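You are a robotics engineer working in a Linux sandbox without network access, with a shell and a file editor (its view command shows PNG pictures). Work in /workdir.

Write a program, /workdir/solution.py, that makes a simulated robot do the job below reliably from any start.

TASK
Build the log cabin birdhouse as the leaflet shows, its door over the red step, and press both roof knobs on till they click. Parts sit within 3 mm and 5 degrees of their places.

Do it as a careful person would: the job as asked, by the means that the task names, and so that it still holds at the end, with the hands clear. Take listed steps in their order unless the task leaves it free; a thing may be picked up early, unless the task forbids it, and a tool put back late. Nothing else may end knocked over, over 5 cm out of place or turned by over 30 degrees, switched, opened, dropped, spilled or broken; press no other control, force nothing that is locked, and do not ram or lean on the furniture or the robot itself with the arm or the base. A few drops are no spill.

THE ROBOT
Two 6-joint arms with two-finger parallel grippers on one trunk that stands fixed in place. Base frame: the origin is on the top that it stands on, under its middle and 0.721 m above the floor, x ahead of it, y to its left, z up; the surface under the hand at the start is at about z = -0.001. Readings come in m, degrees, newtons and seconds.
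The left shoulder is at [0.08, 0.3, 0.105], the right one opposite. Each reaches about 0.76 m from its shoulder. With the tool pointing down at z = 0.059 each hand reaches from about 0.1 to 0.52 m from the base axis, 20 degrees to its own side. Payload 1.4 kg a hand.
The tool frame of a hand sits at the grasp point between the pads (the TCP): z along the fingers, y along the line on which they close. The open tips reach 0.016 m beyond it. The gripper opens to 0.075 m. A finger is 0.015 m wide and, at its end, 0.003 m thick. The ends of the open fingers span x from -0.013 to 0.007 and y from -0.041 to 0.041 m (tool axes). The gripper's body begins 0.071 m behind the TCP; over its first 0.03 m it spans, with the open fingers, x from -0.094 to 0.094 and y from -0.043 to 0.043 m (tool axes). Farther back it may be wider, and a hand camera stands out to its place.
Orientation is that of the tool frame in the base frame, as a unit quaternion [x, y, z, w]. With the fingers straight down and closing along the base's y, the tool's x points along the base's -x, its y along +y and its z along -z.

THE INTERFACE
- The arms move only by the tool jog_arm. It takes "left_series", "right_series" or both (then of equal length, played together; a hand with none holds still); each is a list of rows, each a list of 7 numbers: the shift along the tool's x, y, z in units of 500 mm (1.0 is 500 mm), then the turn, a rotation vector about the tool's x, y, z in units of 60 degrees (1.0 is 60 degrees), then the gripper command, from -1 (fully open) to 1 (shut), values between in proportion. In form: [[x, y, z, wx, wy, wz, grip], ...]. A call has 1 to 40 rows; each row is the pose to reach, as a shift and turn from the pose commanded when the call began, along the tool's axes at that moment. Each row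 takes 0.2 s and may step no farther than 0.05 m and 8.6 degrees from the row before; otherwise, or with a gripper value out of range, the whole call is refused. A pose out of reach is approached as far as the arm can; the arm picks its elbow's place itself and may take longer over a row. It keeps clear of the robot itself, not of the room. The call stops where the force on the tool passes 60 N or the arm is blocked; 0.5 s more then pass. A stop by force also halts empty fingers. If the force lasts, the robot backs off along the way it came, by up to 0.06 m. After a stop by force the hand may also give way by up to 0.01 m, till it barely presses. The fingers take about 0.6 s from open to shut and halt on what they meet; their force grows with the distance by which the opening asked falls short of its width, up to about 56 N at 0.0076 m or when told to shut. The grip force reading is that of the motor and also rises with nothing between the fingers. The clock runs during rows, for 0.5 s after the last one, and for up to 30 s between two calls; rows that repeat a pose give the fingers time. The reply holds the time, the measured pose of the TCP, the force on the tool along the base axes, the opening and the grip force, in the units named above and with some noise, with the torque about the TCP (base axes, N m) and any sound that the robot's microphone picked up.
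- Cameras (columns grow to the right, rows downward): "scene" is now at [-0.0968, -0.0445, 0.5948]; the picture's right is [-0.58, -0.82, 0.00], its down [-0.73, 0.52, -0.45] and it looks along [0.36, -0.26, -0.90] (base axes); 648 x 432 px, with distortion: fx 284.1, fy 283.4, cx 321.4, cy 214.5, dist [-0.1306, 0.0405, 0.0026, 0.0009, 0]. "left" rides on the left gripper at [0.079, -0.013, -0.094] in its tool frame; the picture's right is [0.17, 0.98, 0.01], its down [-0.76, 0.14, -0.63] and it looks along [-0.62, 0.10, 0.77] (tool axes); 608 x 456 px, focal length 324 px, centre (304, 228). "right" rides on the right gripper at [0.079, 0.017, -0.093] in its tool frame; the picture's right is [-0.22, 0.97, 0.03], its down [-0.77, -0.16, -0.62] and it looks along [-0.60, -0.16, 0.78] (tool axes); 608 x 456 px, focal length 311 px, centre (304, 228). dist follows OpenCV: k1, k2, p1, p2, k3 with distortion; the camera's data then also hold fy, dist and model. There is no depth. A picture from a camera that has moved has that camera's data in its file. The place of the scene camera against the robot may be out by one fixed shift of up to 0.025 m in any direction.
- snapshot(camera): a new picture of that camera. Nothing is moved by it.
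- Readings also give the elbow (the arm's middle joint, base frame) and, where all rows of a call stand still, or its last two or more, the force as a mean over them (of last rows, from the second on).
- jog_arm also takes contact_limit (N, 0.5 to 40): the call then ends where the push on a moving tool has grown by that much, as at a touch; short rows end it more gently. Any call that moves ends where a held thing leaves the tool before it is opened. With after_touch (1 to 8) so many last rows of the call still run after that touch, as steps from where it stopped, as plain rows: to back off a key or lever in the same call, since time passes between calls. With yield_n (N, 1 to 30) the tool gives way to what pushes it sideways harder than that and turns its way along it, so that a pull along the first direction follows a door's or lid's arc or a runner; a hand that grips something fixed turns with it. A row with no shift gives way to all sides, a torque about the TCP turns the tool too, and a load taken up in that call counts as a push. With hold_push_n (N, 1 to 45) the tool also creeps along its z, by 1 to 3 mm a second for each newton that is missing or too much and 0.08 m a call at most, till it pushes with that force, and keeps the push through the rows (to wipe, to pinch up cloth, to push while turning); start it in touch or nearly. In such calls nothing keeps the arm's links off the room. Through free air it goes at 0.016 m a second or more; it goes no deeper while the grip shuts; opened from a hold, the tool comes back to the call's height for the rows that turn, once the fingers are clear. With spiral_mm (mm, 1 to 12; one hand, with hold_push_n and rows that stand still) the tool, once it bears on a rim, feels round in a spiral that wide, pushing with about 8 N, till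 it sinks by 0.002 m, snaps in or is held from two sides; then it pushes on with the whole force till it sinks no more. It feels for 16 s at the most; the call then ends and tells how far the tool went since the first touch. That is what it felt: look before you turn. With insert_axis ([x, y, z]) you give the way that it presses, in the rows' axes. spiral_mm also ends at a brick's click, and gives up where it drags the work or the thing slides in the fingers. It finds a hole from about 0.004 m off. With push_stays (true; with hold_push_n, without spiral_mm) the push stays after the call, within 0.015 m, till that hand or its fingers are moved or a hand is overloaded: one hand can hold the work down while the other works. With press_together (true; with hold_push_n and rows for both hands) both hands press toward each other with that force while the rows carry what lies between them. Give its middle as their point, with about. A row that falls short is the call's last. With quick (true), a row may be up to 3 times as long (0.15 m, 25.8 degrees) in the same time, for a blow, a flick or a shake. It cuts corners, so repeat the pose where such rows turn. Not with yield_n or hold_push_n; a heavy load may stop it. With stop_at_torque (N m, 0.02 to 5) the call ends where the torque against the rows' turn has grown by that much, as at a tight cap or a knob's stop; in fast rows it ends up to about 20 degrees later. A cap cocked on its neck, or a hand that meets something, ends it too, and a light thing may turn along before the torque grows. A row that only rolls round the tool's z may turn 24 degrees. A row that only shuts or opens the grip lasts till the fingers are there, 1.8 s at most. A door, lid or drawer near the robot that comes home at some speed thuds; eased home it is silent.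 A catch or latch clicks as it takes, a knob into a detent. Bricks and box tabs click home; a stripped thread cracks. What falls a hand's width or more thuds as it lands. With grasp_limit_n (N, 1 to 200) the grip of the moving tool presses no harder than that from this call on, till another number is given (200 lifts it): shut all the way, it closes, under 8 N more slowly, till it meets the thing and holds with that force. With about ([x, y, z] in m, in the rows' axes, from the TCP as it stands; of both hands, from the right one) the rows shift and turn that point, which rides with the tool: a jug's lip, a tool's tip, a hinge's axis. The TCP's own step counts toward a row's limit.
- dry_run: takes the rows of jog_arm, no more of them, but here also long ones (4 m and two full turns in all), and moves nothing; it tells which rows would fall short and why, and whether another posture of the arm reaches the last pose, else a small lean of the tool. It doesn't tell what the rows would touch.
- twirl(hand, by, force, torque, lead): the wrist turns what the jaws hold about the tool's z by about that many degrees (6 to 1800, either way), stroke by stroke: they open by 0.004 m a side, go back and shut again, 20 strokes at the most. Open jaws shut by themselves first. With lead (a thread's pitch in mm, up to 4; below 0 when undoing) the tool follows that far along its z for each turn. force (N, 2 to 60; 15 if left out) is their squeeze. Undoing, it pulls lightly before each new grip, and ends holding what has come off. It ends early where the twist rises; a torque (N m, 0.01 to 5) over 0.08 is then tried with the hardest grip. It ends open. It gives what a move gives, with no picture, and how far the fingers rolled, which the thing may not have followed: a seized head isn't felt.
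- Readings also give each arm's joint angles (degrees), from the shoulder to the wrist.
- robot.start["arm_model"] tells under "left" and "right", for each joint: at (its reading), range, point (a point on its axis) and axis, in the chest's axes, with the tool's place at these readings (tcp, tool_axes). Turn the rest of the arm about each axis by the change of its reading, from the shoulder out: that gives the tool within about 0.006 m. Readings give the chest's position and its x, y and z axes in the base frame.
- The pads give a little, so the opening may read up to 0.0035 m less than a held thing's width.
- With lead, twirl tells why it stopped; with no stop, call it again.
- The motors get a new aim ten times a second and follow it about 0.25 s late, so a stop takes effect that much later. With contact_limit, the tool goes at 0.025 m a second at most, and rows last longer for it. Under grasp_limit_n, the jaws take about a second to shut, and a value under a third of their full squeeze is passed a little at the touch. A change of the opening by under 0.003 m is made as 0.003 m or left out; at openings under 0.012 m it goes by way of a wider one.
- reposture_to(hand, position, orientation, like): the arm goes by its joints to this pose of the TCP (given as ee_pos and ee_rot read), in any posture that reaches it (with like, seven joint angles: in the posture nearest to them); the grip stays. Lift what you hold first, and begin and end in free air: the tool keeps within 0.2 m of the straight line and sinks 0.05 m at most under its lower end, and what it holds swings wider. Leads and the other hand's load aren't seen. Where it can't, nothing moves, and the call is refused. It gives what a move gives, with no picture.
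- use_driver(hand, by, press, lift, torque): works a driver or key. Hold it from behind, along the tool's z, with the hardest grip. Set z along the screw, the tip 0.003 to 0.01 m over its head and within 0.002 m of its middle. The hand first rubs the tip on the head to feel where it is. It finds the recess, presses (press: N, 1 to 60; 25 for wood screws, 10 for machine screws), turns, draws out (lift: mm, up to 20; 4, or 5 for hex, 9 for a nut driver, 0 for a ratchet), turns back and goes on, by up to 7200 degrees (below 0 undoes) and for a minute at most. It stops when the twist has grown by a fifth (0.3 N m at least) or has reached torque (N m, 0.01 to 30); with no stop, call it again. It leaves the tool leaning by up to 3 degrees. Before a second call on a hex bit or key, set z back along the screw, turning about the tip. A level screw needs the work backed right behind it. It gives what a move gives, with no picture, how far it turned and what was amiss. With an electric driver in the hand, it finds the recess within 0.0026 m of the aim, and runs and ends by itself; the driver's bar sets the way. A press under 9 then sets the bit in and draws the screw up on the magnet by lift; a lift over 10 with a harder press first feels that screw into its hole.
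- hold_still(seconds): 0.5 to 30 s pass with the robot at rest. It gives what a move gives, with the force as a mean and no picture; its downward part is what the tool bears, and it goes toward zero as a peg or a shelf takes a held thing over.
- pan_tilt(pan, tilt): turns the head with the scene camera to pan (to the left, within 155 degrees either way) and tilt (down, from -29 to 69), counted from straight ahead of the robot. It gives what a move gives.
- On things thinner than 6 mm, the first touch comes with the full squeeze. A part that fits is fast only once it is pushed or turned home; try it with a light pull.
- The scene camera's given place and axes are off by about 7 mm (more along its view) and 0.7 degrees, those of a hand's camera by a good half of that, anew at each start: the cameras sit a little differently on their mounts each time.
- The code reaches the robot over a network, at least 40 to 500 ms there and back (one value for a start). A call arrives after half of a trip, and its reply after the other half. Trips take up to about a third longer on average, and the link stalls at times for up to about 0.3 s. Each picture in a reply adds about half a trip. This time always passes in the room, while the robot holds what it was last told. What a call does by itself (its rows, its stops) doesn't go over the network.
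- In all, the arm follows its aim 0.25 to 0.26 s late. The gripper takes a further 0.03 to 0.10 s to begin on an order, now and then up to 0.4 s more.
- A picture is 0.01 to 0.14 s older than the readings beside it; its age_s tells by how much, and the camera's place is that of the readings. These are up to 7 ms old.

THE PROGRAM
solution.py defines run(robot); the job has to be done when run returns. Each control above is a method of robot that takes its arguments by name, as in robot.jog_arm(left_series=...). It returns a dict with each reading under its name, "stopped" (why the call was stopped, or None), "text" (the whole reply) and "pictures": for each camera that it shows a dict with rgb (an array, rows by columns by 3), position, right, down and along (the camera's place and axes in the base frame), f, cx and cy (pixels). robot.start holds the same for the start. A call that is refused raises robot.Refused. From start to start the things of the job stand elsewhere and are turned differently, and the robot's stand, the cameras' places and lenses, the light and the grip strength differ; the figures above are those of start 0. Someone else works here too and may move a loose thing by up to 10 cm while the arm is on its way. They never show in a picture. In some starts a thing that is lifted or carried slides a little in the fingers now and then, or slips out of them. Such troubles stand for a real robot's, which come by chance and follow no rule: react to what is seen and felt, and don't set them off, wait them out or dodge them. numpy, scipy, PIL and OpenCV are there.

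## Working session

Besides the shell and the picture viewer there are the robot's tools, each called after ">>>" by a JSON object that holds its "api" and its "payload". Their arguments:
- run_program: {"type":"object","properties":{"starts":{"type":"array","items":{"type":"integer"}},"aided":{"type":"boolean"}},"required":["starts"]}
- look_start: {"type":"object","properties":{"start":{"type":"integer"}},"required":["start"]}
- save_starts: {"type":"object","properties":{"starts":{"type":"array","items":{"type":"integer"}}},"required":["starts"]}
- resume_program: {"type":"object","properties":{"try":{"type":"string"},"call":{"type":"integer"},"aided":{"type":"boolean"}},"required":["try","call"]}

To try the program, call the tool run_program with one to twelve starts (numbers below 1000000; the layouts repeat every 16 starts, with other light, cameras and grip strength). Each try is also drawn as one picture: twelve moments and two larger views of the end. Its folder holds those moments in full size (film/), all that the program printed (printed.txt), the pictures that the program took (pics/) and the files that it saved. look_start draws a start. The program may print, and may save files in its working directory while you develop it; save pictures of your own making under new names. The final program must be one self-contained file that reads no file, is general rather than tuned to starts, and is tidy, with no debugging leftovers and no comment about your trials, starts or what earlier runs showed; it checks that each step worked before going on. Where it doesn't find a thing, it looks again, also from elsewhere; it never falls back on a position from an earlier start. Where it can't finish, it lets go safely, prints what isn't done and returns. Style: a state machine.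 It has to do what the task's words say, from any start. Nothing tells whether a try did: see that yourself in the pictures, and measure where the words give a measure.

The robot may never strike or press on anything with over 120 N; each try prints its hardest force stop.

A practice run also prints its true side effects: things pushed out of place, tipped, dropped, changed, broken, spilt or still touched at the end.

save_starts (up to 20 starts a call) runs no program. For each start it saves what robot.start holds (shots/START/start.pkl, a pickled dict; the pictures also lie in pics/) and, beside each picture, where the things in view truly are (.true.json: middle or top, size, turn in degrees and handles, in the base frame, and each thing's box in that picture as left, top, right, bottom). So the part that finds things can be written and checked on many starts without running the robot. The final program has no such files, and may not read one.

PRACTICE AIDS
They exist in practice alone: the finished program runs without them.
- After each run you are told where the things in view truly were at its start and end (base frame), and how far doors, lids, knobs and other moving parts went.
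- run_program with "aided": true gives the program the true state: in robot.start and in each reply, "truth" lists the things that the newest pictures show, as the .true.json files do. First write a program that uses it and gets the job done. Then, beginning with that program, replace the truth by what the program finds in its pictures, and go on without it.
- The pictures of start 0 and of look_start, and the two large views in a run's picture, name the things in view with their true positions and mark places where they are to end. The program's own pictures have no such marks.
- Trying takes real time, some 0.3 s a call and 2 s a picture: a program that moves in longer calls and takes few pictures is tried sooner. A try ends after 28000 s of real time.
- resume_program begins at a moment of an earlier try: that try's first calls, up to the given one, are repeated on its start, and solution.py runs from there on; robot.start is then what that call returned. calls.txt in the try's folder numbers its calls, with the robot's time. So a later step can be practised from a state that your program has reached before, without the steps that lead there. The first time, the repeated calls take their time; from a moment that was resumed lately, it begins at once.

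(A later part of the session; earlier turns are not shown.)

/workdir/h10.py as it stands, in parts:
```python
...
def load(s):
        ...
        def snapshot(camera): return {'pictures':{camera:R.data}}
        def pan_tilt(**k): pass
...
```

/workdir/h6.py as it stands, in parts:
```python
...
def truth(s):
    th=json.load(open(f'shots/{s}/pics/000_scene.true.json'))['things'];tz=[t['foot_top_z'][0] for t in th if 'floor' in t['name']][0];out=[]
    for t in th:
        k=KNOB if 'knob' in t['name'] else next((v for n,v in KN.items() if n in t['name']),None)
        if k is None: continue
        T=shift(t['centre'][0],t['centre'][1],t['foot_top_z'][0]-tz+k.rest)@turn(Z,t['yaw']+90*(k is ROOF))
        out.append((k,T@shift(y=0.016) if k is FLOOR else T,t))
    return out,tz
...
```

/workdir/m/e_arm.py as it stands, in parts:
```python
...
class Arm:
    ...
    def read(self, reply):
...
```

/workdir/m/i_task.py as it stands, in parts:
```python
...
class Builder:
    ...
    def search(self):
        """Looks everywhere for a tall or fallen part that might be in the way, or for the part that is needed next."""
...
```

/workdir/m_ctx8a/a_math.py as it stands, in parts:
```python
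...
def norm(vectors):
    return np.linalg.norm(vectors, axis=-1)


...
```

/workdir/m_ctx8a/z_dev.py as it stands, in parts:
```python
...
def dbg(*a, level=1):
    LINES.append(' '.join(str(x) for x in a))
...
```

```bash
cd /workdir && for s in 77 79; do echo "#### $s"; grep -n -B12 -A4 "SETBACK" runs/020_start$s/dbg.txt | grep -v " fit \|sightings\|settle" | cut -c1-230; done; for s in 76 77 78 79 80 81 82 83 84 85 86 87; do grep ERRORS runs/020_start$s/dbg.txt | sed 's/np.float64//g;s/[()]//g' | cut -c1-120; done; grep FINAL runs/020_start77/dbg.txt runs/020_start80/dbg.txt
```

```text
#### 77
632-   PLACED [ 0.5 -0.5 -1.1  0.5 -0.4 -0.8] vs nominal [-0.3  0.4 -0.9 -0.3 -0.1  0.1]
634-   WALL [[-0.4, 0.9], [-1.1, 0.7], [-1.0, 0.4]]
635-   TRUTH {'short log 4': [-1.3, 1.2, 0.5], 'long log 5': [-1.2, 1.1, 0.5], 'long log 6': [-1.9, 1.0, 0.5]}
636-== choose short log 5 t=474 call 381
637-   plan right short log@486,22 3.74 0 [6.  0.  9.8] 28 Plan tool 27 att 0 False
638-== approach short log 5 t=474 call 381
639-   late [-0.1 -1.9  4.3 -2.1  0.1  0. ] [ 42.8  58.7  29.9  72.8 112.   59. ]
640-   SHORT [-0.3 -1.7  4.8 -2.7  0.5 -0.1]
641:!! SETBACK the arm fell short
642-== recover short log 5 t=481 call 385
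643-   late [-0.1  1.3 -2.3  1.5  0.1  0.2] [ 42.9  54.5  31.2  72.4 112.   58.9]
644-== choose short log 5 t=485 call 388
645-   plan right short log@486,22 4.47 180 [-1.4  0.  10.1] 21 Plan tool 20 att 0 False
--
703-   late [-0.  -0.2  2.2 -1.6  0.1 -0.1] [38.8 59.2 32.4 58.8 94.2 49.4]
707-   late [ 0.2 -0.2  4.3 -0.4  0.   0.1] [38.6 59.2 30.4 57.5 94.1 49.3]
711-   late [ 0.1  0.7 -1.5  1.2 -0.2 -0. ] [38.7 57.1 42.9 50.4 94.4 49.4]
713-   at pick [-0.9 -0.9  0.9 -0.2 -0.4  0.3]
714-   width 0.0
715:!! SETBACK the fingers missed the short log
716-== recover short log 6 t=549 call 437
717-   late [ 0.4 -1.8  0.8 -1.   0.1  0.4] [38.2 60.5 32.4 59.2 94.1 48.9]
718-== choose short log 6 t=552 call 439
719-   plan left short log@506,69 5.66 0 [ 4.1 -3.2 12.8] 20 Plan tool 19 att 0 [484.2 -41.   15.3]
#### 79
88-   FOUND short log@343,-80 0.7 z 5.5 lean 0
89-   FOUND short log@366,-21 0.68 z 5.6 lean 0
91-   FOUND knob@173,-122 0.75 z 3.7 lean 0
92-   hint [306.6  72.4   4.2]
93-   late [-0.1  0.3 -0.   4.2 -0.1  0.3] [59.  46.2 38.1 80.7 89.8  3.1]
94-   SHORT [ 0.2  0.7 -0.5  4.6  0.1  0.3]
95:!! SETBACK the arm fell short
96-== recover long log 1 t=109 call 50
97-   late [-0.4 -0.1  0.3  6.  -0.2 -0.2] [59.4 47.5 28.2 80.6 90.   3.4]
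98-   SHORT [-0.  -0.3 -1.   6.9 -0.2 -0.1]
99:!! SETBACK the arm fell short
100-== recover long log 1 t=114 call 53
101-   late [ 0.1 -0.3  1.7  0.8 -0.3  0.2] [59.2 44.5 25.6 79.5 90.2  3.2]
102-== choose long log 1 t=119 call 56
103-   plan right long log@235,-515 0.96 0 [2.  0.  9.3] 0 Plan tool 0 att 0 False
   ERRORS [0.4, 0.4, 0.6, 0.9, 0.6, 0.2, 0.8, 1.3, 0.3, 0.6, 0.1, 0.7, 0.7, 0.5, 0.7, 0.4, 0.4] [0.3, 0.2, 0.2, 0.4, 0.2
   ERRORS [0.6, 1.0, 0.6, 1.0, 1.2, 1.3, 1.9, 1.1, 2.0, 1.8, 2.0, 2.2, 1.5, 1.7, 1.3, 1.7, 1.4] [0.6, 0.3, 0.0, 0.3, 0.4
   ERRORS [0.3, 0.5, 0.4, 1.2, 0.7, 1.4, 0.9, 0.4, 0.9, 0.6, 1.1, 0.4, 0.9, 0.7, 1.0, 0.6, 1.1] [0.3, 0.1, 0.4, 0.4, 0.4
   ERRORS [0.6, 1.1, 1.4, 0.5, 0.4, 1.3, 1.5, 0.9, 1.2, 1.5, 1.6, 1.0, 1.3, 1.3, 2.0, 1.2, 1.2] [0.1, 0.2, 0.4, 0.4, 0.1
   ERRORS [0.7, 0.2, 0.3, 0.7, 0.6, 0.8, 1.0, 0.4, 0.9, 0.4, 0.6, 1.2, 0.7, 1.3, 0.6, 0.8, 0.8] [0.1, 0.6, 0.3, 0.2, 0.0
   ERRORS [0.2, 1.2, 0.8, 0.6, 1.0, 1.6, 1.3, 0.5, 0.9, 1.2, 1.0, 0.1, 0.6, 0.4, 0.7, 1.1, 1.1] [0.1, 0.5, 1.1, 0.8, 0.6
   ERRORS [0.4, 0.3, 1.0, 0.1, 0.4, 0.2, 0.4, 0.5, 0.8, 0.7, 1.2, 1.1, 1.3, 1.5, 1.3, 0.7, 1.0] [0.2, 0.3, 0.3, 0.4, 0.1
   ERRORS [0.4, 0.7, 1.1, 0.4, 0.7, 0.9, 1.3, 1.7, 0.3, 1.0, 0.9, 1.1, 0.6, 1.4, 0.7, 0.9, 1.2] [0.1, 0.3, 0.1, 0.2, 0.2
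   ERRORS [0.2, 0.5, 1.6, 1.7, 1.7, 2.1, 2.2, 2.0, 1.7, 1.6, 1.6, 1.6, 1.7, 1.0, 1.4, 1.6, 1.5] [0.5, 0.1, 0.2, 0.2, 0.6
   ERRORS [0.5, 0.6, 1.4, 0.5, 1.1, 1.0, 2.1, 0.6, 1.6, 1.8, 1.9, 0.8, 1.2, 0.8, 0.2, 0.4, 0.9] [0.6, 0.2, 0.4, 0.7, 0.4
   ERRORS [0.5, 0.3, 0.5, 1.0, 0.5, 0.6, 1.7, 0.6, 1.8, 0.4, 1.6, 1.9, 2.2, 1.3, 1.3, 1.5, 1.3] [0.4, 0.4, 0.3, 0.3, 0.4
   ERRORS [1.0, 0.7, 1.6, 1.4, 2.1, 2.2, 2.7, 2.1, 2.1, 2.4, 1.5, 1.4, 1.0, 1.5, 1.4, 0.4, 0.8] [0.1, 0.7, 0.4, 0.5, 0.1
runs/020_start77/dbg.txt:FINAL {'long log 6': [-1.7, -0.0, 0.5], 'short log 1': [-0.4, -0.8, 0.5], 'short log 2': [-0.4, 1.4, 0.5], 'long log 3': [-0.0, 0.4, 0.5], 'short log 3': [-0.6, 0.2, 0.5], 'short log 4': [-1.3, 1.2, 0.5], 'long log 2': [-1.7, -0.0, 0.5], 'long log 1': [-0.0, 0.4, 0.5], 'short log 5': [-1.4, -1.0, 0.5], 'short log 6': [-1.1, 0.2, 0.5], 'door gable': [-0.8, -0.8, 0.5], 'plain gable': [-2.7, -0.2, 0.5], 'roof': [-1.2, -0.9, 0.0], 'knob 2': [-2.7, -0.2, 0.5], 'knob 1': [-0.8, -0.8, 0.5], 'long log 4': [-0.9, 1.2, 0.5]}
runs/020_start80/dbg.txt:FINAL {'long log 5': [-0.4, -1.1, -0.5], 'long log 6': [0.9, -0.9, -0.5], 'short log 2': [0.3, -0.9, -0.5], 'short log 1': [0.1, -0.0, -0.5], 'long log 4': [-0.1, -0.9, -0.5], 'long log 3': [-0.5, -0.1, -0.5], 'short log 3': [0.1, -0.0, -0.5], 'short log 4': [0.3, -1.9, -0.5], 'long log 2': [0.9, -0.9, 0.5], 'long log 1': [0.5, -0.0, 0.5], 'short log 5': [1.1, 0.0, -0.5], 'short log 6': [0.3, -1.9, -0.5], 'door gable': [0.6, -1.0, -0.5], 'plain gable': [0.9, -0.9, -0.5], 'roof': [1.2, 0.1, -1.0]}
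```

```bash
cd /workdir && for s in 78 87; do echo "#### $s"; grep -v " fit \|sightings\|settle" runs/020_start$s/dbg.txt | grep -B26 -A14 "SETBACK"  | cut -c1-170; done
```

```text
#### 78
   PLACED [0.3 0.7 0.2 0.3 0.3 0.2] vs nominal [ 0.1 -0.2  0.2 -0.  -0.  -0.5]
   WALL [[-0.3, -0.6], [-0.6, -1.1], [-0.0, -0.4]]
   TRUTH {'short log 5': [-0.1, -1.0, -0.5], 'short log 6': [-0.3, -1.0, -0.5], 'door gable': [0.8, -0.1, -0.5]}
== choose plain gable t=835 call 584
   plan right gable@256,34 0.93 180 [13.4  0.  56.1] 4 Plan tool 4 att 0 False
== approach plain gable t=835 call 584
== grasp plain gable t=844 call 588
   at pick [-0.9  0.9  0.7  0.1  0.1 -0.2]
   width 0.0191
== carry plain gable t=854 call 596
== seat plain gable t=865 call 600
   before look [ 1.7 -0.3 12.5  1.7 -0.7 12.7]
   after look [ 1.5 -0.5 11.9  1.5 -0.7 12.4]
   hover [1.1 3.2 6.6 1.1 3.1 6.9] [2.  0.4 0.7]
   pressed -3 [0.1 0.4 3.7 0.1 0.1 3.8] [ 0.3 -0.3  5.5]
   SEEN [1.  0.6 3.9 1.  0.7 4.3]
   before look [ 0.1 -1.3 13.2  0.1 -1.6 13.2]
   after look [ 0.6 -1.3 12.7  0.6 -1.4 13.3]
   hover [ 0.3 -0.1  7.   0.3 -0.2  7.1] [1.8 0.2 0.7]
   pressed -3 [0.5 0.6 3.  0.5 1.  3.3] [ 1.4 -1.7  7.4]
   SEEN [0.6 1.  3.5 0.6 1.1 3.8]
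   before look [ 1.2  2.6 10.3  1.2  2.6 10.6]
   after look [ 1.6  2.6 10.7  1.6  2.4 10.7]
   hover [-0.9 -0.   8.4 -0.9  0.5  7.8] [0.1 0.5 0.2]
   pressed -3 [ 0.3 -0.1  3.6  0.3 -0.2  3.9] [0.8 0.5 6.5]
   SEEN [1.  0.3 3.8 1.  0.6 4.1]
!! SETBACK the gable doesn't go in
== recover plain gable t=910 call 637
== carry plain gable t=912 call 638
== seat plain gable t=914 call 641
   before look [ 0.8 -0.1 11.   0.8  0.7 11.3]
   after look [ 2.2 -0.4 11.8  2.2  0.6 11.1]
   hover [-0.1 -0.3  8.5 -0.1 -0.2  8.9] [-1.5  1.5 -2.6]
   pressed -3 [-0.4  0.2 -0.2 -0.4 -0.4 -0.2] [1.3 0.5 3.8]
   SEEN [-0.7  0.1 -1.2 -0.7 -0.2  0.4]
== release plain gable t=926 call 651
   plumb [-0.  -0.7  0.7 -1.3 -1.3  0.7]
== check plain gable t=935 call 656
   PLACED [ 0.4 -0.1  1.8  0.4  0.2  0. ] vs nominal [ 2.5 -0.6  0.8 -0.4  0.9 -0.3]
   WALL [[1.6, -1.2], [1.7, -0.1], [2.4, -0.5]]
   TRUTH {'short log 6': [0.2, -0.1, -0.5], 'door gable': [0.8, -0.1, -0.5], 'plain gable': [-0.3, -0.2, -0.5]}
#### 87
   PLACED [ 0.7 -0.4  0.   0.7  0.1 -0.3] vs nominal [ 0.6  0.3 -0.2 -3.3  0.2  0.4]
   WALL [[-0.6, -0.1], [-0.6, -0.1], [-0.4, 0.4]]
   TRUTH {'long log 6': [-0.4, 0.3, -0.5], 'short log 5': [0.0, 0.0, -0.5], 'short log 6': [-0.5, 1.1, -0.5]}
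== choose door gable t=556 call 464
   plan right gable@277,0 0.29 180 [14.   0.  55.8] 0 Plan tool 0 att 0 False
== approach door gable t=556 call 464
== grasp door gable t=561 call 468
   at pick [-0.2  0.3  1.5 -0.  -0.1  0. ]
   width 0.0196
== carry door gable t=569 call 475
== seat door gable t=574 call 478
   before look [ 0.4 -0.5 11.4  0.4 -0.  11.7]
   after look [ 0.5  1.4 11.9  0.5  1.  11.8]
   hover [-0.1  0.1  7.9 -0.1  0.6  7.9] [ 0.   0.3 -1.6]
   pressed -3 [-1.3 -0.5  4.6 -1.3 -0.6  2.8] [2.6 0.3 4.9]
   SEEN [-0.3 -0.9  3.8 -0.3 -0.5  2.9]
   before look [ 0.6  0.5 12.1  0.6  0.5 12.2]
   after look [ 0.7  0.6 12.6  0.7  1.  12.8]
   hover [ 0.3 -0.2  8.3  0.3 -0.1  7.9] [-0.9 -0.1 -2.5]
   pressed -3 [ 0.6 -0.9  4.6  0.6 -0.8  4.3] [2.  0.5 8.9]
   SEEN [-0.4 -0.3  3.5 -0.4 -0.8  4.1]
   before look [-0.2 -0.1 12.1 -0.2  0.3 12.1]
   after look [ 0.7  1.4 13.2  0.7  2.2 12.8]
   hover [-0.  -0.1  9.7 -0.  -0.2  9.4] [2.7 0.4 0.3]
   pressed -3 [-0.9 -0.9  4.8 -1.  -0.8  3.2] [-1.1 -0.4  6. ]
   SEEN [-0.4 -0.3  4.4 -0.4 -0.6  3.1]
!! SETBACK the gable doesn't go in
== recover door gable t=605 call 508
== carry door gable t=606 call 509
== seat door gable t=608 call 512
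   before look [ 0.3 -0.4 11.8  0.3 -0.7 11.7]
   after look [-0.5 -0.2 12.3 -0.5 -0.8 11.9]
   hover [-0.2  0.2  9.4 -0.2  0.1  8.9] [ 1.6  0.5 -0.5]
   pressed -3 [-1.8 -0.3  4.3 -1.8 -0.2  3.3] [ 0.8 -0.3  7.6]
   SEEN [-0.5 -0.9  3.6 -0.5 -0.4  3.3]
   before look [-2.3 -0.9 12.9 -2.3 -0.8 12.3]
   after look [-2.2 -1.3 13.2 -2.3 -0.7 12.6]
   hover [-0.   0.2  7.4 -0.   0.3  7.4] [-1.  -0.2 -1.8]
   pressed -3 [-1.4 -0.1  4.6 -1.4 -0.1  4. ] [-0.4  1.4  8. ]
   SEEN [-1.1  0.1  4.8 -1.1  0.5  4.2]
   before look [-0.6 -0.6 12.2 -0.6 -0.3 12.3]
   after look [-1.  -0.6 12.4 -1.  -0.5 12.4]
   hover [0.4 0.3 8.5 0.4 0.2 8.4] [1.6 0.8 1.1]
   pressed -3 [ 1.1  0.1  4.1  1.1 -0.2  4.7] [1.8 0.8 8. ]
   SEEN [1.8 0.1 3.7 1.8 0.4 4.8]
!! SETBACK the gable doesn't go in
== recover door gable t=636 call 540
== put_back door gable t=638 call 541
== carry door gable t=638 call 541
   door mark gable@216,-12 0.17
== set_down door gable t=643 call 544
   door mark gable@216,-12 0.31
== choose door gable t=651 call 550
   plan right gable@276,0 0.3 0 [14.   0.  55.8] 0 Plan tool 0 att 0 False
== approach door gable t=651 call 550
   door mark gable@216,-12 0.35
== grasp door gable t=654 call 554
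   at pick [-0.7 -0.1  1.2 -0.2  0.2  0. ]
   width 0.0196
== carry door gable t=663 call 563
```

```bash
cd /workdir && sed -n 48,57p runs/020_start79/calls.txt | cut -c1-260; grep -n "SAID" runs/020_start79/dbg.txt | head -5 | cut -c1-300; grep -h "late" runs/020_start*/dbg.txt | cut -c1-120; sed -n 690,714p runs/020_start77/dbg.txt | cut -c1-170
```

```text
48 104.6 s dry_run
49 107.3 s jog_arm
50 109.0 s jog_arm
51 110.1 s reposture_to
52 112.2 s jog_arm
53 114.0 s jog_arm
54 115.1 s reposture_to
55 117.3 s jog_arm
56 119.0 s jog_arm
57 122.0 s jog_arm
611:   SAID right hand would fall short: row 9, 10, 11, 12, 13 (row 9: joint 6 at its end (1 is at the shoulder); short by 0.023 m and 173.0 degrees; another posture of the arm reaches the last pose) []
622:   SAID right hand would fall short: row 10 (row 10: joint 6 at its end (1 is at the shoulder); short by 0.016 m and 211.0 degrees; another posture of the arm reaches the last pose) []
737:   SAID right hand would fall short: row 16 (row 16: joint 4 at its end (1 is at the shoulder); short by 0.038 m and 269.0 degrees; another posture of the arm reaches the last pose) []
750:   SAID right hand would fall short: row 14 (row 14: joint 6 at its end (1 is at the shoulder); short by 0.013 m and 216.0 degrees; another posture of the arm reaches the last pose) []
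910:   SAID right hand would fall short: row 15 (row 15: joint 6 at its end (1 is at the shoulder); short by 0.019 m and 225.0 degrees; another posture of the arm reaches the last pose) []
   late [ 0.1  0.1 -1.6  0.8 -0.2 -0. ] [38.1 52.2 44.2 83.4 88.1 46.6]
   late [ 0.1  0.1  2.4 -0.2 -0.1  0.2] [36.8 55.7 32.8 86.7 88.3 45.1]
   late [-0.3  1.5 -2.8  1.9 -0.1  0. ] [52.3 47.2 36.9 81.9 87.8  0.3]
   late [-0.   0.2 -0.2 -1.5 -0.2  0.1] [-44.9  22.   90.2  64.9  88.4 -14.2]
   late [-0.  -0.6  1.8 -1.4  0.1 -0.2] [31.3 54.5 40.9 68.9 95.6 33.1]
   late [-0.1 -1.9  4.3 -2.1  0.1  0. ] [ 42.8  58.7  29.9  72.8 112.   59. ]
   late [-0.1  1.3 -2.3  1.5  0.1  0.2] [ 42.9  54.5  31.2  72.4 112.   58.9]
   late [-0.  -0.1  1.8 -1.7  0.1 -0. ] [  47.3   52.    49.4   65.6  106.7 -115. ]
   late [ 0.1  1.1 -2.2  1.5  0.1  0.3] [40.5 53.5 41.3 55.9 94.6 50.2]
   late [-0.  -0.2  2.2 -1.6  0.1 -0.1] [38.8 59.2 32.4 58.8 94.2 49.4]
   late [ 0.2 -0.2  4.3 -0.4  0.   0.1] [38.6 59.2 30.4 57.5 94.1 49.3]
   late [ 0.1  0.7 -1.5  1.2 -0.2 -0. ] [38.7 57.1 42.9 50.4 94.4 49.4]
   late [ 0.4 -1.8  0.8 -1.   0.1  0.4] [38.2 60.5 32.4 59.2 94.1 48.9]
   late [-0.1  1.3 -3.   1.9 -0.1 -0.2] [ 39.   53.1  40.3  69.7 105.   52.3]
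   late [ 0.2  1.6 -2.   1.   0.3  0.2] [ 36.9  58.   31.4  71.8 103.9  49.9]
   late [ 0.2  0.  -0.  -1.5 -0.   0.1] [-10.3  16.1  69.8  85.3  88.5  -0.3]
   late [ 0.  -0.5  1.6 -0.7  0.3  0.2] [49.4 47.2 54.  59.7 87.5  0.1]
   late [-0.2  1.1 -1.9  0.6 -0.2 -0.1] [38.9 54.4 43.1 82.6 86.9 24.2]
   late [ 0.   0.3 -1.7  0.5  0.   0. ] [42.8 56.8 41.5 79.7 88.7 27.8]
   late [-0.1  0.3 -1.8  0.5 -0.2 -0.1] [42.9 56.7 41.4 79.8 88.8 27.8]
   late [-0.  -1.3  2.5 -1.1 -0.1 -0. ] [42.9 59.4 33.2 84.1 88.7 28. ]
   late [-0.1 -0.3  1.5 -0.9 -0.1  0. ] [-23.8  55.   47.7  75.9  87.3 -47.2]
   late [ 0.1  0.5 -1.6  0.7 -0.3 -0. ] [55.2 56.3 41.1 71.7 96.  44. ]
   late [-0.1  1.3 -1.8  1.   0.1 -0. ] [52.  49.1 48.2 76.  90.2 36.5]
   late [ 0.2 -1.1  2.5 -1.2  0.3  0.1] [-30.8  57.1  36.8  75.4  76.5 -44.7]
   late [ 0.2 -1.8  3.4 -2.4  0.  -0. ] [-39.5  56.4  38.1  69.   63.8 -51. ]
   late [-0.  -0.1 -2.4  0.7  0.   0. ] [ 62.7  57.6  40.8  67.5 100.8  45.2]
   late [ 0.2 -0.4  1.9 -1.6 -0.4  0.2] [ 12.3 -16.5 121.2  54.7  82.5  -8.6]
   late [-0.1 -1.1  1.6 -0.2  0.2  0. ] [  6.1  -9.  119.   49.8  80.4 -15.1]
   late [ 0.1  0.4 -1.6  1.3 -0.1 -0.3] [35.1 49.3 49.8 79.2 88.2 56.8]
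   late [-0.2  0.8 -1.8  1.2 -0.2 -0.2] [38.9 51.9 53.5 72.2 87.5 24.4]
   late [-0.1  0.3 -0.   4.2 -0.1  0.3] [59.  46.2 38.1 80.7 89.8  3.1]
   late [-0.4 -0.1  0.3  6.  -0.2 -0.2] [59.4 47.5 28.2 80.6 90.   3.4]
   late [ 0.1 -0.3  1.7  0.8 -0.3  0.2] [59.2 44.5 25.6 79.5 90.2  3.2]
   late [-0.2  0.3 -1.7  0.   0.  -0. ] [-45.4  11.3 111.1  52.8  90.2 -31.3]
   late [ 0.   1.1 -2.1  0.9  0.1  0.2] [-67.2  49.7  50.7  73.   90.2 -49.2]
   late [-0.1 -0.8  1.6 -0.8  0.  -0. ] [-67.2  51.5  49.4  72.5  90.2 -49. ]
   late [-0.   1.1 -0.9  3.5  0.5  0.1] [51.1 49.3 30.4 79.4 89.4  3.3]
   late [ 0.1 -1.   0.7 -1.9  0.1  0. ] [39.  57.6 40.2 80.1 86.5 54.5]
   late [ 0.1 -0.1  1.8 -0.4 -0.   0.1] [38.9 56.1 44.4 73.7 86.5 54.5]
   late [-0.2 -0.4 -0.4  1.6  0.1 -0.4] [-12.7   0.4  87.8  85.2  89.8   5.3]
   late [ 0.  -0.7  1.6 -0.5 -0.   0.1] [42.7 54.1 41.1 83.4 93.  50.7]
   late [ 0.2  1.2 -1.7  0.8  0.2 -0. ] [-101.6   42.4   37.7   81.7   90.1    2.1]
   late [-0.  -1.4  2.8 -1.8 -0.2 -0.4] [-113.3   60.5   26.4   83.7   76.7  110.5]
   late [ 0.3  1.5 -2.2  1.7  0.3  0.1] [62.1 49.  46.5 68.4 88.5  4.3]
   late [-0.1  0.3 -1.7  0.9 -0.   0.2] [-45.2  52.3  47.2  76.5  89.9 -28.5]
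   late [ 0.   0.7 -1.8  1.   0.1  0. ] [46.3 59.2 30.6 77.2 98.3 40.9]
   late [-0.  -0.5  1.6 -1.4 -0.1 -0.1] [46.5 58.6 32.9 76.1 98.2 41. ]
   late [-0.  -0.7  2.  -1.3 -0.1 -0.1] [19.2 56.9 42.2 77.2 96.4 49.7]
   late [ 0.1  0.7 -2.   1.1  0.2  0.1] [-30.1  -1.2 107.1  75.4  98.6  85.2]
   late [-0.  -0.5 -1.8  0.8 -0.2 -0.1] [41.6 55.5 43.3 77.5 92.6 47. ]
   late [-0.1  0.8 -1.5  1.   0.  -0.1] [ 56.5  55.9  37.2  70.  106.5  51.3]
   late [-0.  -0.6  1.9 -1.4 -0.3 -0.1] [ 56.5  56.6  37.1  69.8 106.9  51.2]
   late [-0.2  1.1 -1.7  1.  -0.3  0.1] [41.4 54.4 38.5 85.1 90.4 47.2]
   late [ 0.2  0.1 -1.7 -0.5  0.1  0. ] [39.7 62.4 31.5 87.4 90.9 46. ]
   late [-0.1  0.1 -2.1  1.5  0.1 -0. ] [-40.3  56.1  37.6  74.2  81.6 -48.6]
   late [-0.1  0.7 -1.7  1.1 -0.3 -0.1] [41.4 55.1 38.2 85.2 90.3 47.7]
   late [-0.  -0.9  1.8 -0.3  0.  -0. ] [40.1 62.8 29.5 86.4 90.6 46.1]
   late [-0.1  0.4 -1.6  0.8  0.1 -0. ] [45.1 52.4 50.5 77.5 88.6 50.4]
   late [-0.1 -0.5  1.5 -1.1 -0.2 -0.2] [39.7 52.4 41.8 81.3 90.4 24.5]
     fit 71 short log@324,-300 n=100 sc=0.84 m=0.67 [ 0.4  0.3 -0.3  4.4 -0.3  0.2] sd [1.6 1.5 2.  3.  1.5 1. ]
   PLACED [ 0.  -0.1 -0.4  0.   0.   0. ] vs nominal [ 0.3  0.3 -0.3  4.  -0.3  0.2]
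     fit 71 short log@324,-299 n=105 sc=0.83 m=0.59 [ 0.  -0.1 -0.4  1.8 -0.1  0.1] sd [0.7 0.7 0.5 1.  0.3 0.4]
   WALL [[-0.3, 0.5], [-0.4, 0.5], [-0.3, 0.3]]
   TRUTH {'long log 5': [-0.0, 0.4, 0.5], 'long log 6': [-1.7, -0.0, 0.5], 'short log 5': [-0.6, 0.2, 0.5]}
== choose short log 6 t=524 call 417
   plan right short log@506,69 5.37 0 [14.1  3.2 12.8] 25 Plan tool 25 att 0 [ 309.4 -554.8   15.8]
== approach short log 6 t=524 call 417
   late [ 0.1  1.1 -2.2  1.5  0.1  0.3] [40.5 53.5 41.3 55.9 94.6 50.2]
     fit 72 short log@506,69 n=218 sc=0.80 m=0.68 [-2.1 -0.4  0.8 -0.1 -0.1 -0.4] sd [0.9 0.9 0.9 0.6 0.3 0.3]
     rivals [('short log', 80, 68), ('long log', 76, 45)]
== grasp short log 6 t=533 call 422
     settle [-5.2 -0.2 -2.2] [-0.1 -0.7  0.4 -0.2 -0.2  0.1]
   late [-0.  -0.2  2.2 -1.6  0.1 -0.1] [38.8 59.2 32.4 58.8 94.2 49.4]
     settle [0.1 0.6 8.9] [-0.2 -0.9  2.7 -1.6 -0.2  0.1]
     settle [ 0.1  1.9 -1.4] [-0.3 -1.1  1.8 -0.8 -0.1 -0. ]
     settle [-6.1 -3.3 -3. ] [-0.2 -1.   1.3 -0.2 -0.1  0.1]
   late [ 0.2 -0.2  4.3 -0.4  0.   0.1] [38.6 59.2 30.4 57.5 94.1 49.3]
     settle [ 9.7  7.5 23.8] [-0.1 -1.2  2.5 -1.4 -0.1  0.2]
     settle [-0.6  0.9 -0.6] [-0.2 -1.2  2.1 -1.4  0.   0.1]
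     settle [-2.6  0.5 -1.3] [-0.3 -1.7  2.9 -2.5  0.4 -0.3]
   late [ 0.1  0.7 -1.5  1.2 -0.2 -0. ] [38.7 57.1 42.9 50.4 94.4 49.4]
     settle [ 0.9 -0.9 -0.7] [-0.2 -0.8  0.6 -0.7  0.2 -0.3]
   at pick [-0.9 -0.9  0.9 -0.2 -0.4  0.3]
   width 0.0
```

```bash
cd /workdir && cat > t61.py <<'EOF'
import pickle,sys,re,numpy as np,glob
np.set_printoptions(precision=1,suppress=True,linewidth=200)
for d in sorted(glob.glob('runs/020_start*')+glob.glob('runs/019_start*')):
    T={p:t for c,p,t in pickle.load(open(d+'/truth.pkl','rb'))}
    L=open(d+'/dbg.txt').read().splitlines();state='';no=None;fl=None
    for i,l in enumerate(L):
        if l.startswith('=='): state=l
        m=re.match(r'\s+fit (\d+) ',l)
        if m: no=int(m.group(1))
        if 'SEEN' in l and 'gable' in state:
            tr=T[no];tr=tr['things'] if isinstance(tr,dict) else tr
            g=[t for t in tr if t['name']==('door gable' if 'door' in state else 'plain gable')]
            sl=[t for t in tr if t['name']=='short log' and t['centre'][2]>g[0]['centre'][2]-.06] if g else []
            seen=np.array(l.split('[')[1].strip(']').split(),float)
            if len(sl)==2:
                a,b=(np.array(t['centre']) for t in sl);c=np.array(g[0]['centre']);x=(b-a)/np.linalg.norm(b-a);y=np.cross([0,0,1],x);e=c-(a+b)/2
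                print(d[-11:],state.split()[2],no,'true',np.array([e@x,e@y,e[2]-.048])*1000,'seen',seen,'MISS' if seen[[2,5]].max()>2.5 else '')
            else: print(d[-11:],state.split()[2],no,'seen',seen,'MISS' if seen[[2,5]].max()>2.5 else '')
EOF
python t61.py
```

```text
019_start64 door 90 true [ -0.3 -44.6   0. ] seen [-0.2 -0.7 -0.7 -0.2 -0.5 -0.3] 
019_start64 plain 106 true [-1.2 46.   0. ] seen [-0.2 -0.2 -1.1 -0.2 -0.5 -0.5] 
019_start65 door 90 true [ 0.3 44.7  0. ] seen [-0.3  0.2 -0.7 -0.3  0.1 -0.7] 
019_start65 plain 95 true [  0.5 -45.7   0. ] seen [-0.9  0.9 -1.  -0.9  0.3 -0.4] 
019_start66 door 88 true [  1.9 -44.4   0. ] seen [-0.3 -0.7  0.1 -0.3 -0.7  0. ] 
019_start66 plain 93 true [-1.8 45.4  5. ] seen [-1.6  0.3  1.8 -1.6  0.2  2. ] 
019_start67 door 100 true [  0.6 -44.3   0. ] seen [-0.3 -0.7 -0.2 -0.3 -0.4 -0.1] 
019_start67 plain 105 true [-1.2 45.8  0. ] seen [-0.2 -0.6 -0.6 -0.3 -0.8  0.2] 
019_start68 door 95 true [ -0.8 -45.7   3. ] seen [0.2 0.7 4.1 0.2 0.1 2.7] MISS
019_start68 door 97 true [  0.6 -44.1   0.5] seen [-0.3 -0.7  0.2 -0.3 -0.5 -0. ] 
019_start68 plain 102 true [-0.7 45.   0. ] seen [ 0.2 -0.9 -0.2  0.2 -0.6 -0.2] 
019_start69 door 97 true [ 0.7 45.   0. ] seen [-0.2  0.6 -0.6 -0.2  0.4 -0.3] 
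019_start69 plain 102 true [  1.7 -45.5   1. ] seen [-0.1  1.  -0.8 -0.2  0.   0.5] 
019_start70 door 116 true [ 0.5 44.4  0. ] seen [-0.  -0.6  0.9 -0.  -0.5  0.4] 
019_start71 door 91 true [  1.2 -45.1   0.5] seen [ 0.4  0.2 -0.2  0.4  0.1 -0.5] 
019_start71 plain 96 true [-0.2 45.2  0. ] seen [-0.7 -1.6  0.3 -0.7  0.2 -0.1] 
019_start72 door 85 true [ -0.4 -45.3   0. ] seen [ 0.4 -0.8 -0.5  0.4 -0.6 -0.4] 
019_start72 plain 90 true [-0.6 45.4  0. ] seen [-0.3 -1.  -0.9 -0.3 -0.2 -1. ] 
019_start73 door 85 true [  1.  -46.    0.5] seen [-0.7  0.4 -1.4 -0.7 -0.2 -1. ] 
019_start73 plain 92 true [ 1.5 44.1  5. ] seen [-0.4  0.1  3.3 -0.4 -0.   3.3] MISS
019_start73 plain 94 true [ 1.9 45.1  5. ] seen [0.1 0.5 2.9 0.1 0.9 3. ] MISS
019_start74 door 87 true [ -0.6 -45.7   0. ] seen [0.1 0.2 0.4 0.1 0.6 0.1] 
019_start74 plain 92 true [-0.3 45.5  1. ] seen [-0.5  0.2 -0.8 -0.5 -0.  -0.9] 
019_start75 door 114 true [  0.5 -45.6   4. ] seen [-0.6  0.6  4.  -0.6  0.4  3.6] MISS
019_start75 door 116 true [  0.5 -45.6   4. ] seen [-0.3  0.7  3.6 -0.3  0.4  3.7] MISS
019_start75 door 118 true [  0.5 -44.    1. ] seen [-0.4 -1.3  0.1 -0.4 -0.6  0.4] 
019_start75 plain 123 true [-0.1 44.5  5.5] seen [-0.   1.3  3.9 -0.   0.8  5.5] MISS
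019_start75 plain 125 true [-0.5 45.5  6.5] seen [1.8 1.4 7.1 1.8 0.1 7.2] MISS
019_start75 plain 127 true [ 1.9 46.   7.5] seen [ 1.4  0.7  7.5  1.4 -0.7  9.1] MISS
019_start75 plain 130 true [ 0.7 44.5  0. ] seen [ 0.4  0.7  0.8  0.4 -0.1 -0.1] 
020_start76 door 88 true [-0.5 45.5  0. ] seen [-0.1 -0.7 -0.6 -0.1 -0.4 -0.4] 
020_start76 plain 93 true [ -0.6 -44.6   1. ] seen [-0.4  0.4  0.3 -0.4  0.1 -0.2] 
020_start77 door 86 true [  0.1 -46.    0. ] seen [0.1 0.5 0.2 0.1 0.7 0.2] 
020_start77 plain 91 true [-2.8 44.4  5. ] seen [1.5 0.7 5.1 1.4 0.6 3.5] MISS
020_start77 plain 93 true [ 0.  45.4  0. ] seen [-0.9  0.  -0.6 -0.9 -0.3 -0.8] 
020_start78 door 91 true [  0.5 -44.9   0. ] seen [-0.5 -0.5 -0.5 -0.5 -0.1 -0.6] 
020_start78 plain 96 true [ 2.1 45.9  5. ] seen [1.  0.6 3.9 1.  0.7 4.3] MISS
020_start78 plain 98 true [ 1.2 46.3  5. ] seen [0.6 1.  3.5 0.6 1.1 3.8] MISS
020_start78 plain 100 true [ 2.1 45.9  5. ] seen [1.  0.3 3.8 1.  0.6 4.1] MISS
020_start78 plain 103 true [ 0.8 45.4  1. ] seen [-0.7  0.1 -1.2 -0.7 -0.2  0.4] 
020_start79 door 86 true [  0.3 -44.6   0. ] seen [ 0.3 -0.5  0.3  0.3 -0.4  0.6] 
020_start79 plain 91 true [ 0.2 45.4  0. ] seen [ 0.4 -0.6 -0.4  0.4 -0.7 -0.3] 
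020_start80 door 83 true [  1.  -44.6   0. ] seen [-0.2 -0.3  0.4 -0.2  0.  -0.2] 
020_start80 plain 88 true [ 0.4 45.1  0. ] seen [-0.5 -0.3  0.2 -0.5  0.2 -0.4] 
020_start81 door 86 true [-0.9 45.   0. ] seen [ 0.2 -0.8  0.6  0.2 -1.   0.8] 
020_start81 plain 91 true [  0.3 -45.4   0. ] seen [ 0.2  0.8 -0.2  0.2  1.   0.3] 
020_start82 door 86 true [ -0.5 -44.7   0. ] seen [ 0.3 -0.2  0.   0.3 -0.4 -0.2] 
020_start82 plain 91 true [-0.5 44.8  1. ] seen [-0.3  0.3 -0.7 -0.3 -0.2 -0.2] 
020_start83 door 97 true [ -0.8 -44.5   1. ] seen [ 0.2  0.2  0.2  0.2 -0.2  0.1] 
020_start83 plain 102 true [-2.3 45.1  4. ] seen [ 0.7  1.   2.6  0.7 -0.4  3.5] MISS
020_start83 plain 104 true [-1.7 45.2  0. ] seen [ 0.1  0.3 -1.2  0.1 -0.3 -0.3] 
020_start84 door 88 true [ -1.4 -45.3   1. ] seen [ 1.  -0.  -0.9  1.  -0.   0.1] 
020_start84 plain 93 true [-0.8 45.2  1. ] seen [ 0.6 -0.1  0.4  0.6 -0.4 -0.2] 
020_start85 door 99 true [ 0.4 45.   1. ] seen [ 1.1 -0.3 -0.3  1.1 -0.7  0.8] 
020_start85 plain 104 true [  1.2 -45.5   0. ] seen [ 0.1  0.4  0.2  0.1 -0.5  0.2] 
020_start86 door 86 true [ 1.2 44.6  1. ] seen [-1.2 -0.6 -0.8 -1.2  0.3 -0.8] 
020_start86 plain 91 true [  0.8 -44.5   0. ] seen [-0.1  0.4 -1.2 -0.1  0.7 -0.7] 
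020_start87 door 88 true [ -0.1 -45.7   3. ] seen [-0.3 -0.9  3.8 -0.3 -0.5  2.9] MISS
020_start87 door 90 true [  0.6 -45.2   3.5] seen [-0.4 -0.3  3.5 -0.4 -0.8  4.1] MISS
020_start87 door 92 true [  0.6 -45.2   3.5] seen [-0.4 -0.3  4.4 -0.4 -0.6  3.1] MISS
020_start87 door 95 true [ -0.4 -45.8   3. ] seen [-0.5 -0.9  3.6 -0.5 -0.4  3.3] MISS
020_start87 door 97 true [ -1.3 -45.4   5. ] seen [-1.1  0.1  4.8 -1.1  0.5  4.2] MISS
020_start87 door 99 true [  1.7 -45.5   4.5] seen [1.8 0.1 3.7 1.8 0.4 4.8] MISS
020_start87 door 105 true [  0.5 -44.7   0. ] seen [-0.7  0.1  0.1 -0.7  0.1 -0.3] 
020_start87 plain 110 true [-1.5 44.6  0. ] seen [-0.5 -0.2  0.3 -0.5 -0.   0.3] 
```

```bash
cd /workdir && sed -n 719,760p runs/020_start77/dbg.txt | grep -v "sightings\|SAID" | grep "==\|short log@[45]\|width\|forget\|FOUND" | cut -c1-170; cat > t62.py <<'EOF'
import glob,re
for d in sorted(glob.glob('runs/020_start*')):
    L=open(d+'/dbg.txt').read().splitlines()
    print(d[-2:],[(l.split()[1][0],float(re.search(r'@\S+ ([\d.]+)',l).group(1)),'spot' if 'False' not in l else '') for l in L if l.startswith('   plan') and float(re.search(r'@\S+ ([\d.]+)',l).group(1))>2.5])
EOF
python t62.py; grep -n "fit 7[23] " runs/020_start77/dbg.txt | head -3; ls runs/020_start77/pics | sed -n 1,3p; ls runs/020_start77/pics | wc -l
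```

```text
   plan left short log@506,69 5.66 0 [ 4.1 -3.2 12.8] 20 Plan tool 19 att 0 [484.2 -41.   15.3]
     fit 73 short log@508,66 n=238 sc=0.50 m=0.19 [ 0.2 -0.6  2.3 -0.3  0.2  0.4] sd [1.5 1.7 1.8 0.6 0.3 0.3]
     fit 75 short log@511,63 n=198 sc=0.41 m=0.14 [ 0.5 -0.2 -1.5  0.  -0.5  0.1] sd [0.9 0.8 1.  0.5 0.3 0.2]
== choose short log 6 t=569 call 450
   plan left short log@511,63 5.65 0 [ 4.1 -3.2 12.8] 20 Plan tool 19 att 0 [484.2 -41.   15.3]
== approach short log 6 t=569 call 450
     fit 76 short log@511,63 n=225 sc=0.54 m=0.16 [-5.2 -5.6 23.1  0.4  2.9 -0.1] sd [2.1 2.3 8.7 0.6 1.  0.4]
     fit 76 short log@511,63 n=214 sc=0.56 m=0.17 [-18.3  -9.7  23.6   0.6   3.   -0.4] sd [12.2  9.3  8.7  1.2  1.4  5. ]
   forget short log@511,63
   FOUND short log@496,-8 0.62 z 6.5 lean 0
== choose short log 6 t=578 call 458
   plan right short log@496,-8 3.28 0 [14.1  0.  10.1] 21 Plan tool 21 att 0 False
== approach short log 6 t=578 call 458
     fit 78 short log@496,-8 n=215 sc=0.81 m=0.68 [-3.6 -2.2  0.2  0.2 -0.2  0.1] sd [2.  2.3 2.1 0.7 0.5 0.5]
== grasp short log 6 t=593 call 465
76 [('r', 2.96, ''), ('r', 3.86, ''), ('l', 4.1, 'spot'), ('r', 3.97, ''), ('r', 2.84, '')]
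77 [('r', 3.74, ''), ('r', 4.47, ''), ('r', 5.37, 'spot'), ('l', 5.66, 'spot'), ('l', 5.65, 'spot'), ('r', 3.28, '')]
78 [('r', 2.59, ''), ('r', 2.75, ''), ('r', 4.26, ''), ('r', 2.8, ''), ('l', 3.47, 'spot')]
79 []
80 [('r', 2.76, ''), ('r', 5.36, 'spot')]
81 []
82 [('r', 2.85, ''), ('l', 3.37, 'spot')]
83 [('r', 4.61, 'spot'), ('r', 3.7, 'spot'), ('r', 5.22, 'spot'), ('l', 4.28, 'spot'), ('l', 4.28, 'spot')]
84 [('r', 4.08, 'spot'), ('r', 2.69, '')]
85 [('r', 3.06, ''), ('r', 3.38, ''), ('l', 3.48, 'spot'), ('r', 2.97, ''), ('l', 3.46, 'spot'), ('l', 4.03, 'spot')]
86 [('r', 2.97, ''), ('l', 3.43, 'spot'), ('l', 3.49, 'spot')]
87 [('r', 2.85, ''), ('r', 3.5, ''), ('l', 4.13, 'spot'), ('l', 4.1, 'spot'), ('r', 2.59, '')]
699:     fit 72 short log@506,69 n=218 sc=0.80 m=0.68 [-2.1 -0.4  0.8 -0.1 -0.1 -0.4] sd [0.9 0.9 0.9 0.6 0.3 0.3]
720:     fit 73 gable@269,-74 n=726 sc=0.60 m=0.28 [  2.2 -15.3   1.5  -1.1  -0.3   2.7] sd [19.1 22.1 22.3  3.1  2.8  2.9]
721:     fit 73 gable@269,-74 n=247 sc=0.78 m=0.63 [  0.4 -15.2   0.1  -0.4   0.4   0.4] sd [19.1 22.1 22.3  3.1  2.8  2.9]
000_left.json
000_left.png
000_right.json
242
```

```bash
cd /workdir && cat > solution.py <<'EOF'
def run(robot):
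    print({k:v for k,v in robot.start.items() if k.startswith('right') or k=='left_ee_pos'})
    robot.pan_tilt(pan=10,tilt=50)
    robot.snapshot(camera='scene')
    robot.snapshot(camera='right')
    raise SystemExit
EOF
```

```text
(no output)
```

>>> {"api": "resume_program", "payload": {"try": "020_start79", "call": 53}}

```text
start 79: the program ran to its end; ended at 117 s after 3 calls; force stops 0; side effects: none; picture: runs/021_start79/film.png
truly, at the start (base frame, m): birdhouse floor middle [0.272, -0.334, 0.004], turned 74.0 degrees; long log middle [0.214, -0.766, 0.007], turned -14.0 degrees; long log middle [0.229, -0.723, 0.007], turned 163.0 degrees; short log middle [0.361, -0.154, 0.007], turned -11.0 degrees; short log middle [0.363, -0.116, 0.007], turned -14.0 degrees; long log middle [0.233, -0.665, 0.007], turned -6.0 degrees; long log middle [0.257, -0.616, 0.007], turned 178.0 degrees; short log middle [0.368, -0.077, 0.007], turned -11.0 degrees; short log middle [0.391, -0.017, 0.007], turned -13.0 degrees; long log middle [0.254, -0.573, 0.007], turned -2.0 degrees; long log middle [0.263, -0.511, 0.007], turned -13.0 degrees; short log middle [0.397, 0.026, 0.007], turned -14.0 degrees; short log middle [0.409, 0.074, 0.007], turned 169.0 degrees; door gable middle [0.254, -0.05, 0.045], turned -99.0 degrees; plain gable middle [0.178, -0.048, 0.045], turned -101.0 degrees; birdhouse roof middle [0.001, -0.536, 0.034], turned 150.0 degrees
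truly, at the end (base frame, m): birdhouse floor middle [0.272, -0.334, 0.004], turned 74.0 degrees; long log middle [0.229, -0.723, 0.007], turned 163.0 degrees; short log middle [0.363, -0.116, 0.007], turned -14.0 degrees; long log middle [0.233, -0.665, 0.007], turned -6.0 degrees; long log middle [0.257, -0.616, 0.007], turned 178.0 degrees; short log middle [0.368, -0.077, 0.007], turned -11.0 degrees; short log middle [0.391, -0.017, 0.007], turned -13.0 degrees; long log middle [0.254, -0.573, 0.007], turned -2.0 degrees; long log middle [0.263, -0.511, 0.007], turned -13.0 degrees; short log middle [0.397, 0.026, 0.007], turned -14.0 degrees; short log middle [0.409, 0.074, 0.007], turned 169.0 degrees; door gable middle [0.254, -0.05, 0.045], turned -99.0 degrees; plain gable middle [0.178, -0.048, 0.045], turned -101.0 degrees; birdhouse roof middle [0.001, -0.536, 0.034], turned 150.0 degrees; roof knob middle [0.306, 0.07, 0.007], turned 176.0 degrees; roof knob middle [0.198, -0.119, 0.007], turned -10.0 degrees
{'left_ee_pos': [0.2007, 0.505, 0.2126], 'right_ee_pos': [0.3088, 0.1258, 0.1642], 'right_ee_rot': [-0.46, 0.864, 0.107, 0.175], 'right_force': [1.2, 2.7, -1.2], 'right_mean force': [1.6, 2.33, -0.64], 'right_ft_torque': [0.43, -0.23, 0.0], 'right_grip_width': 0.0019, 'right_gripper_force': 0.0, 'right_joint angles': [59.4, 47.3, 0.0, 28.7, 80.4, 90.0, 3.3], 'right_elbow': [0.1689, -0.1159, 0.2841], "right joints allow a turn about the tool's z of": [110.0, -120.0]}
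```

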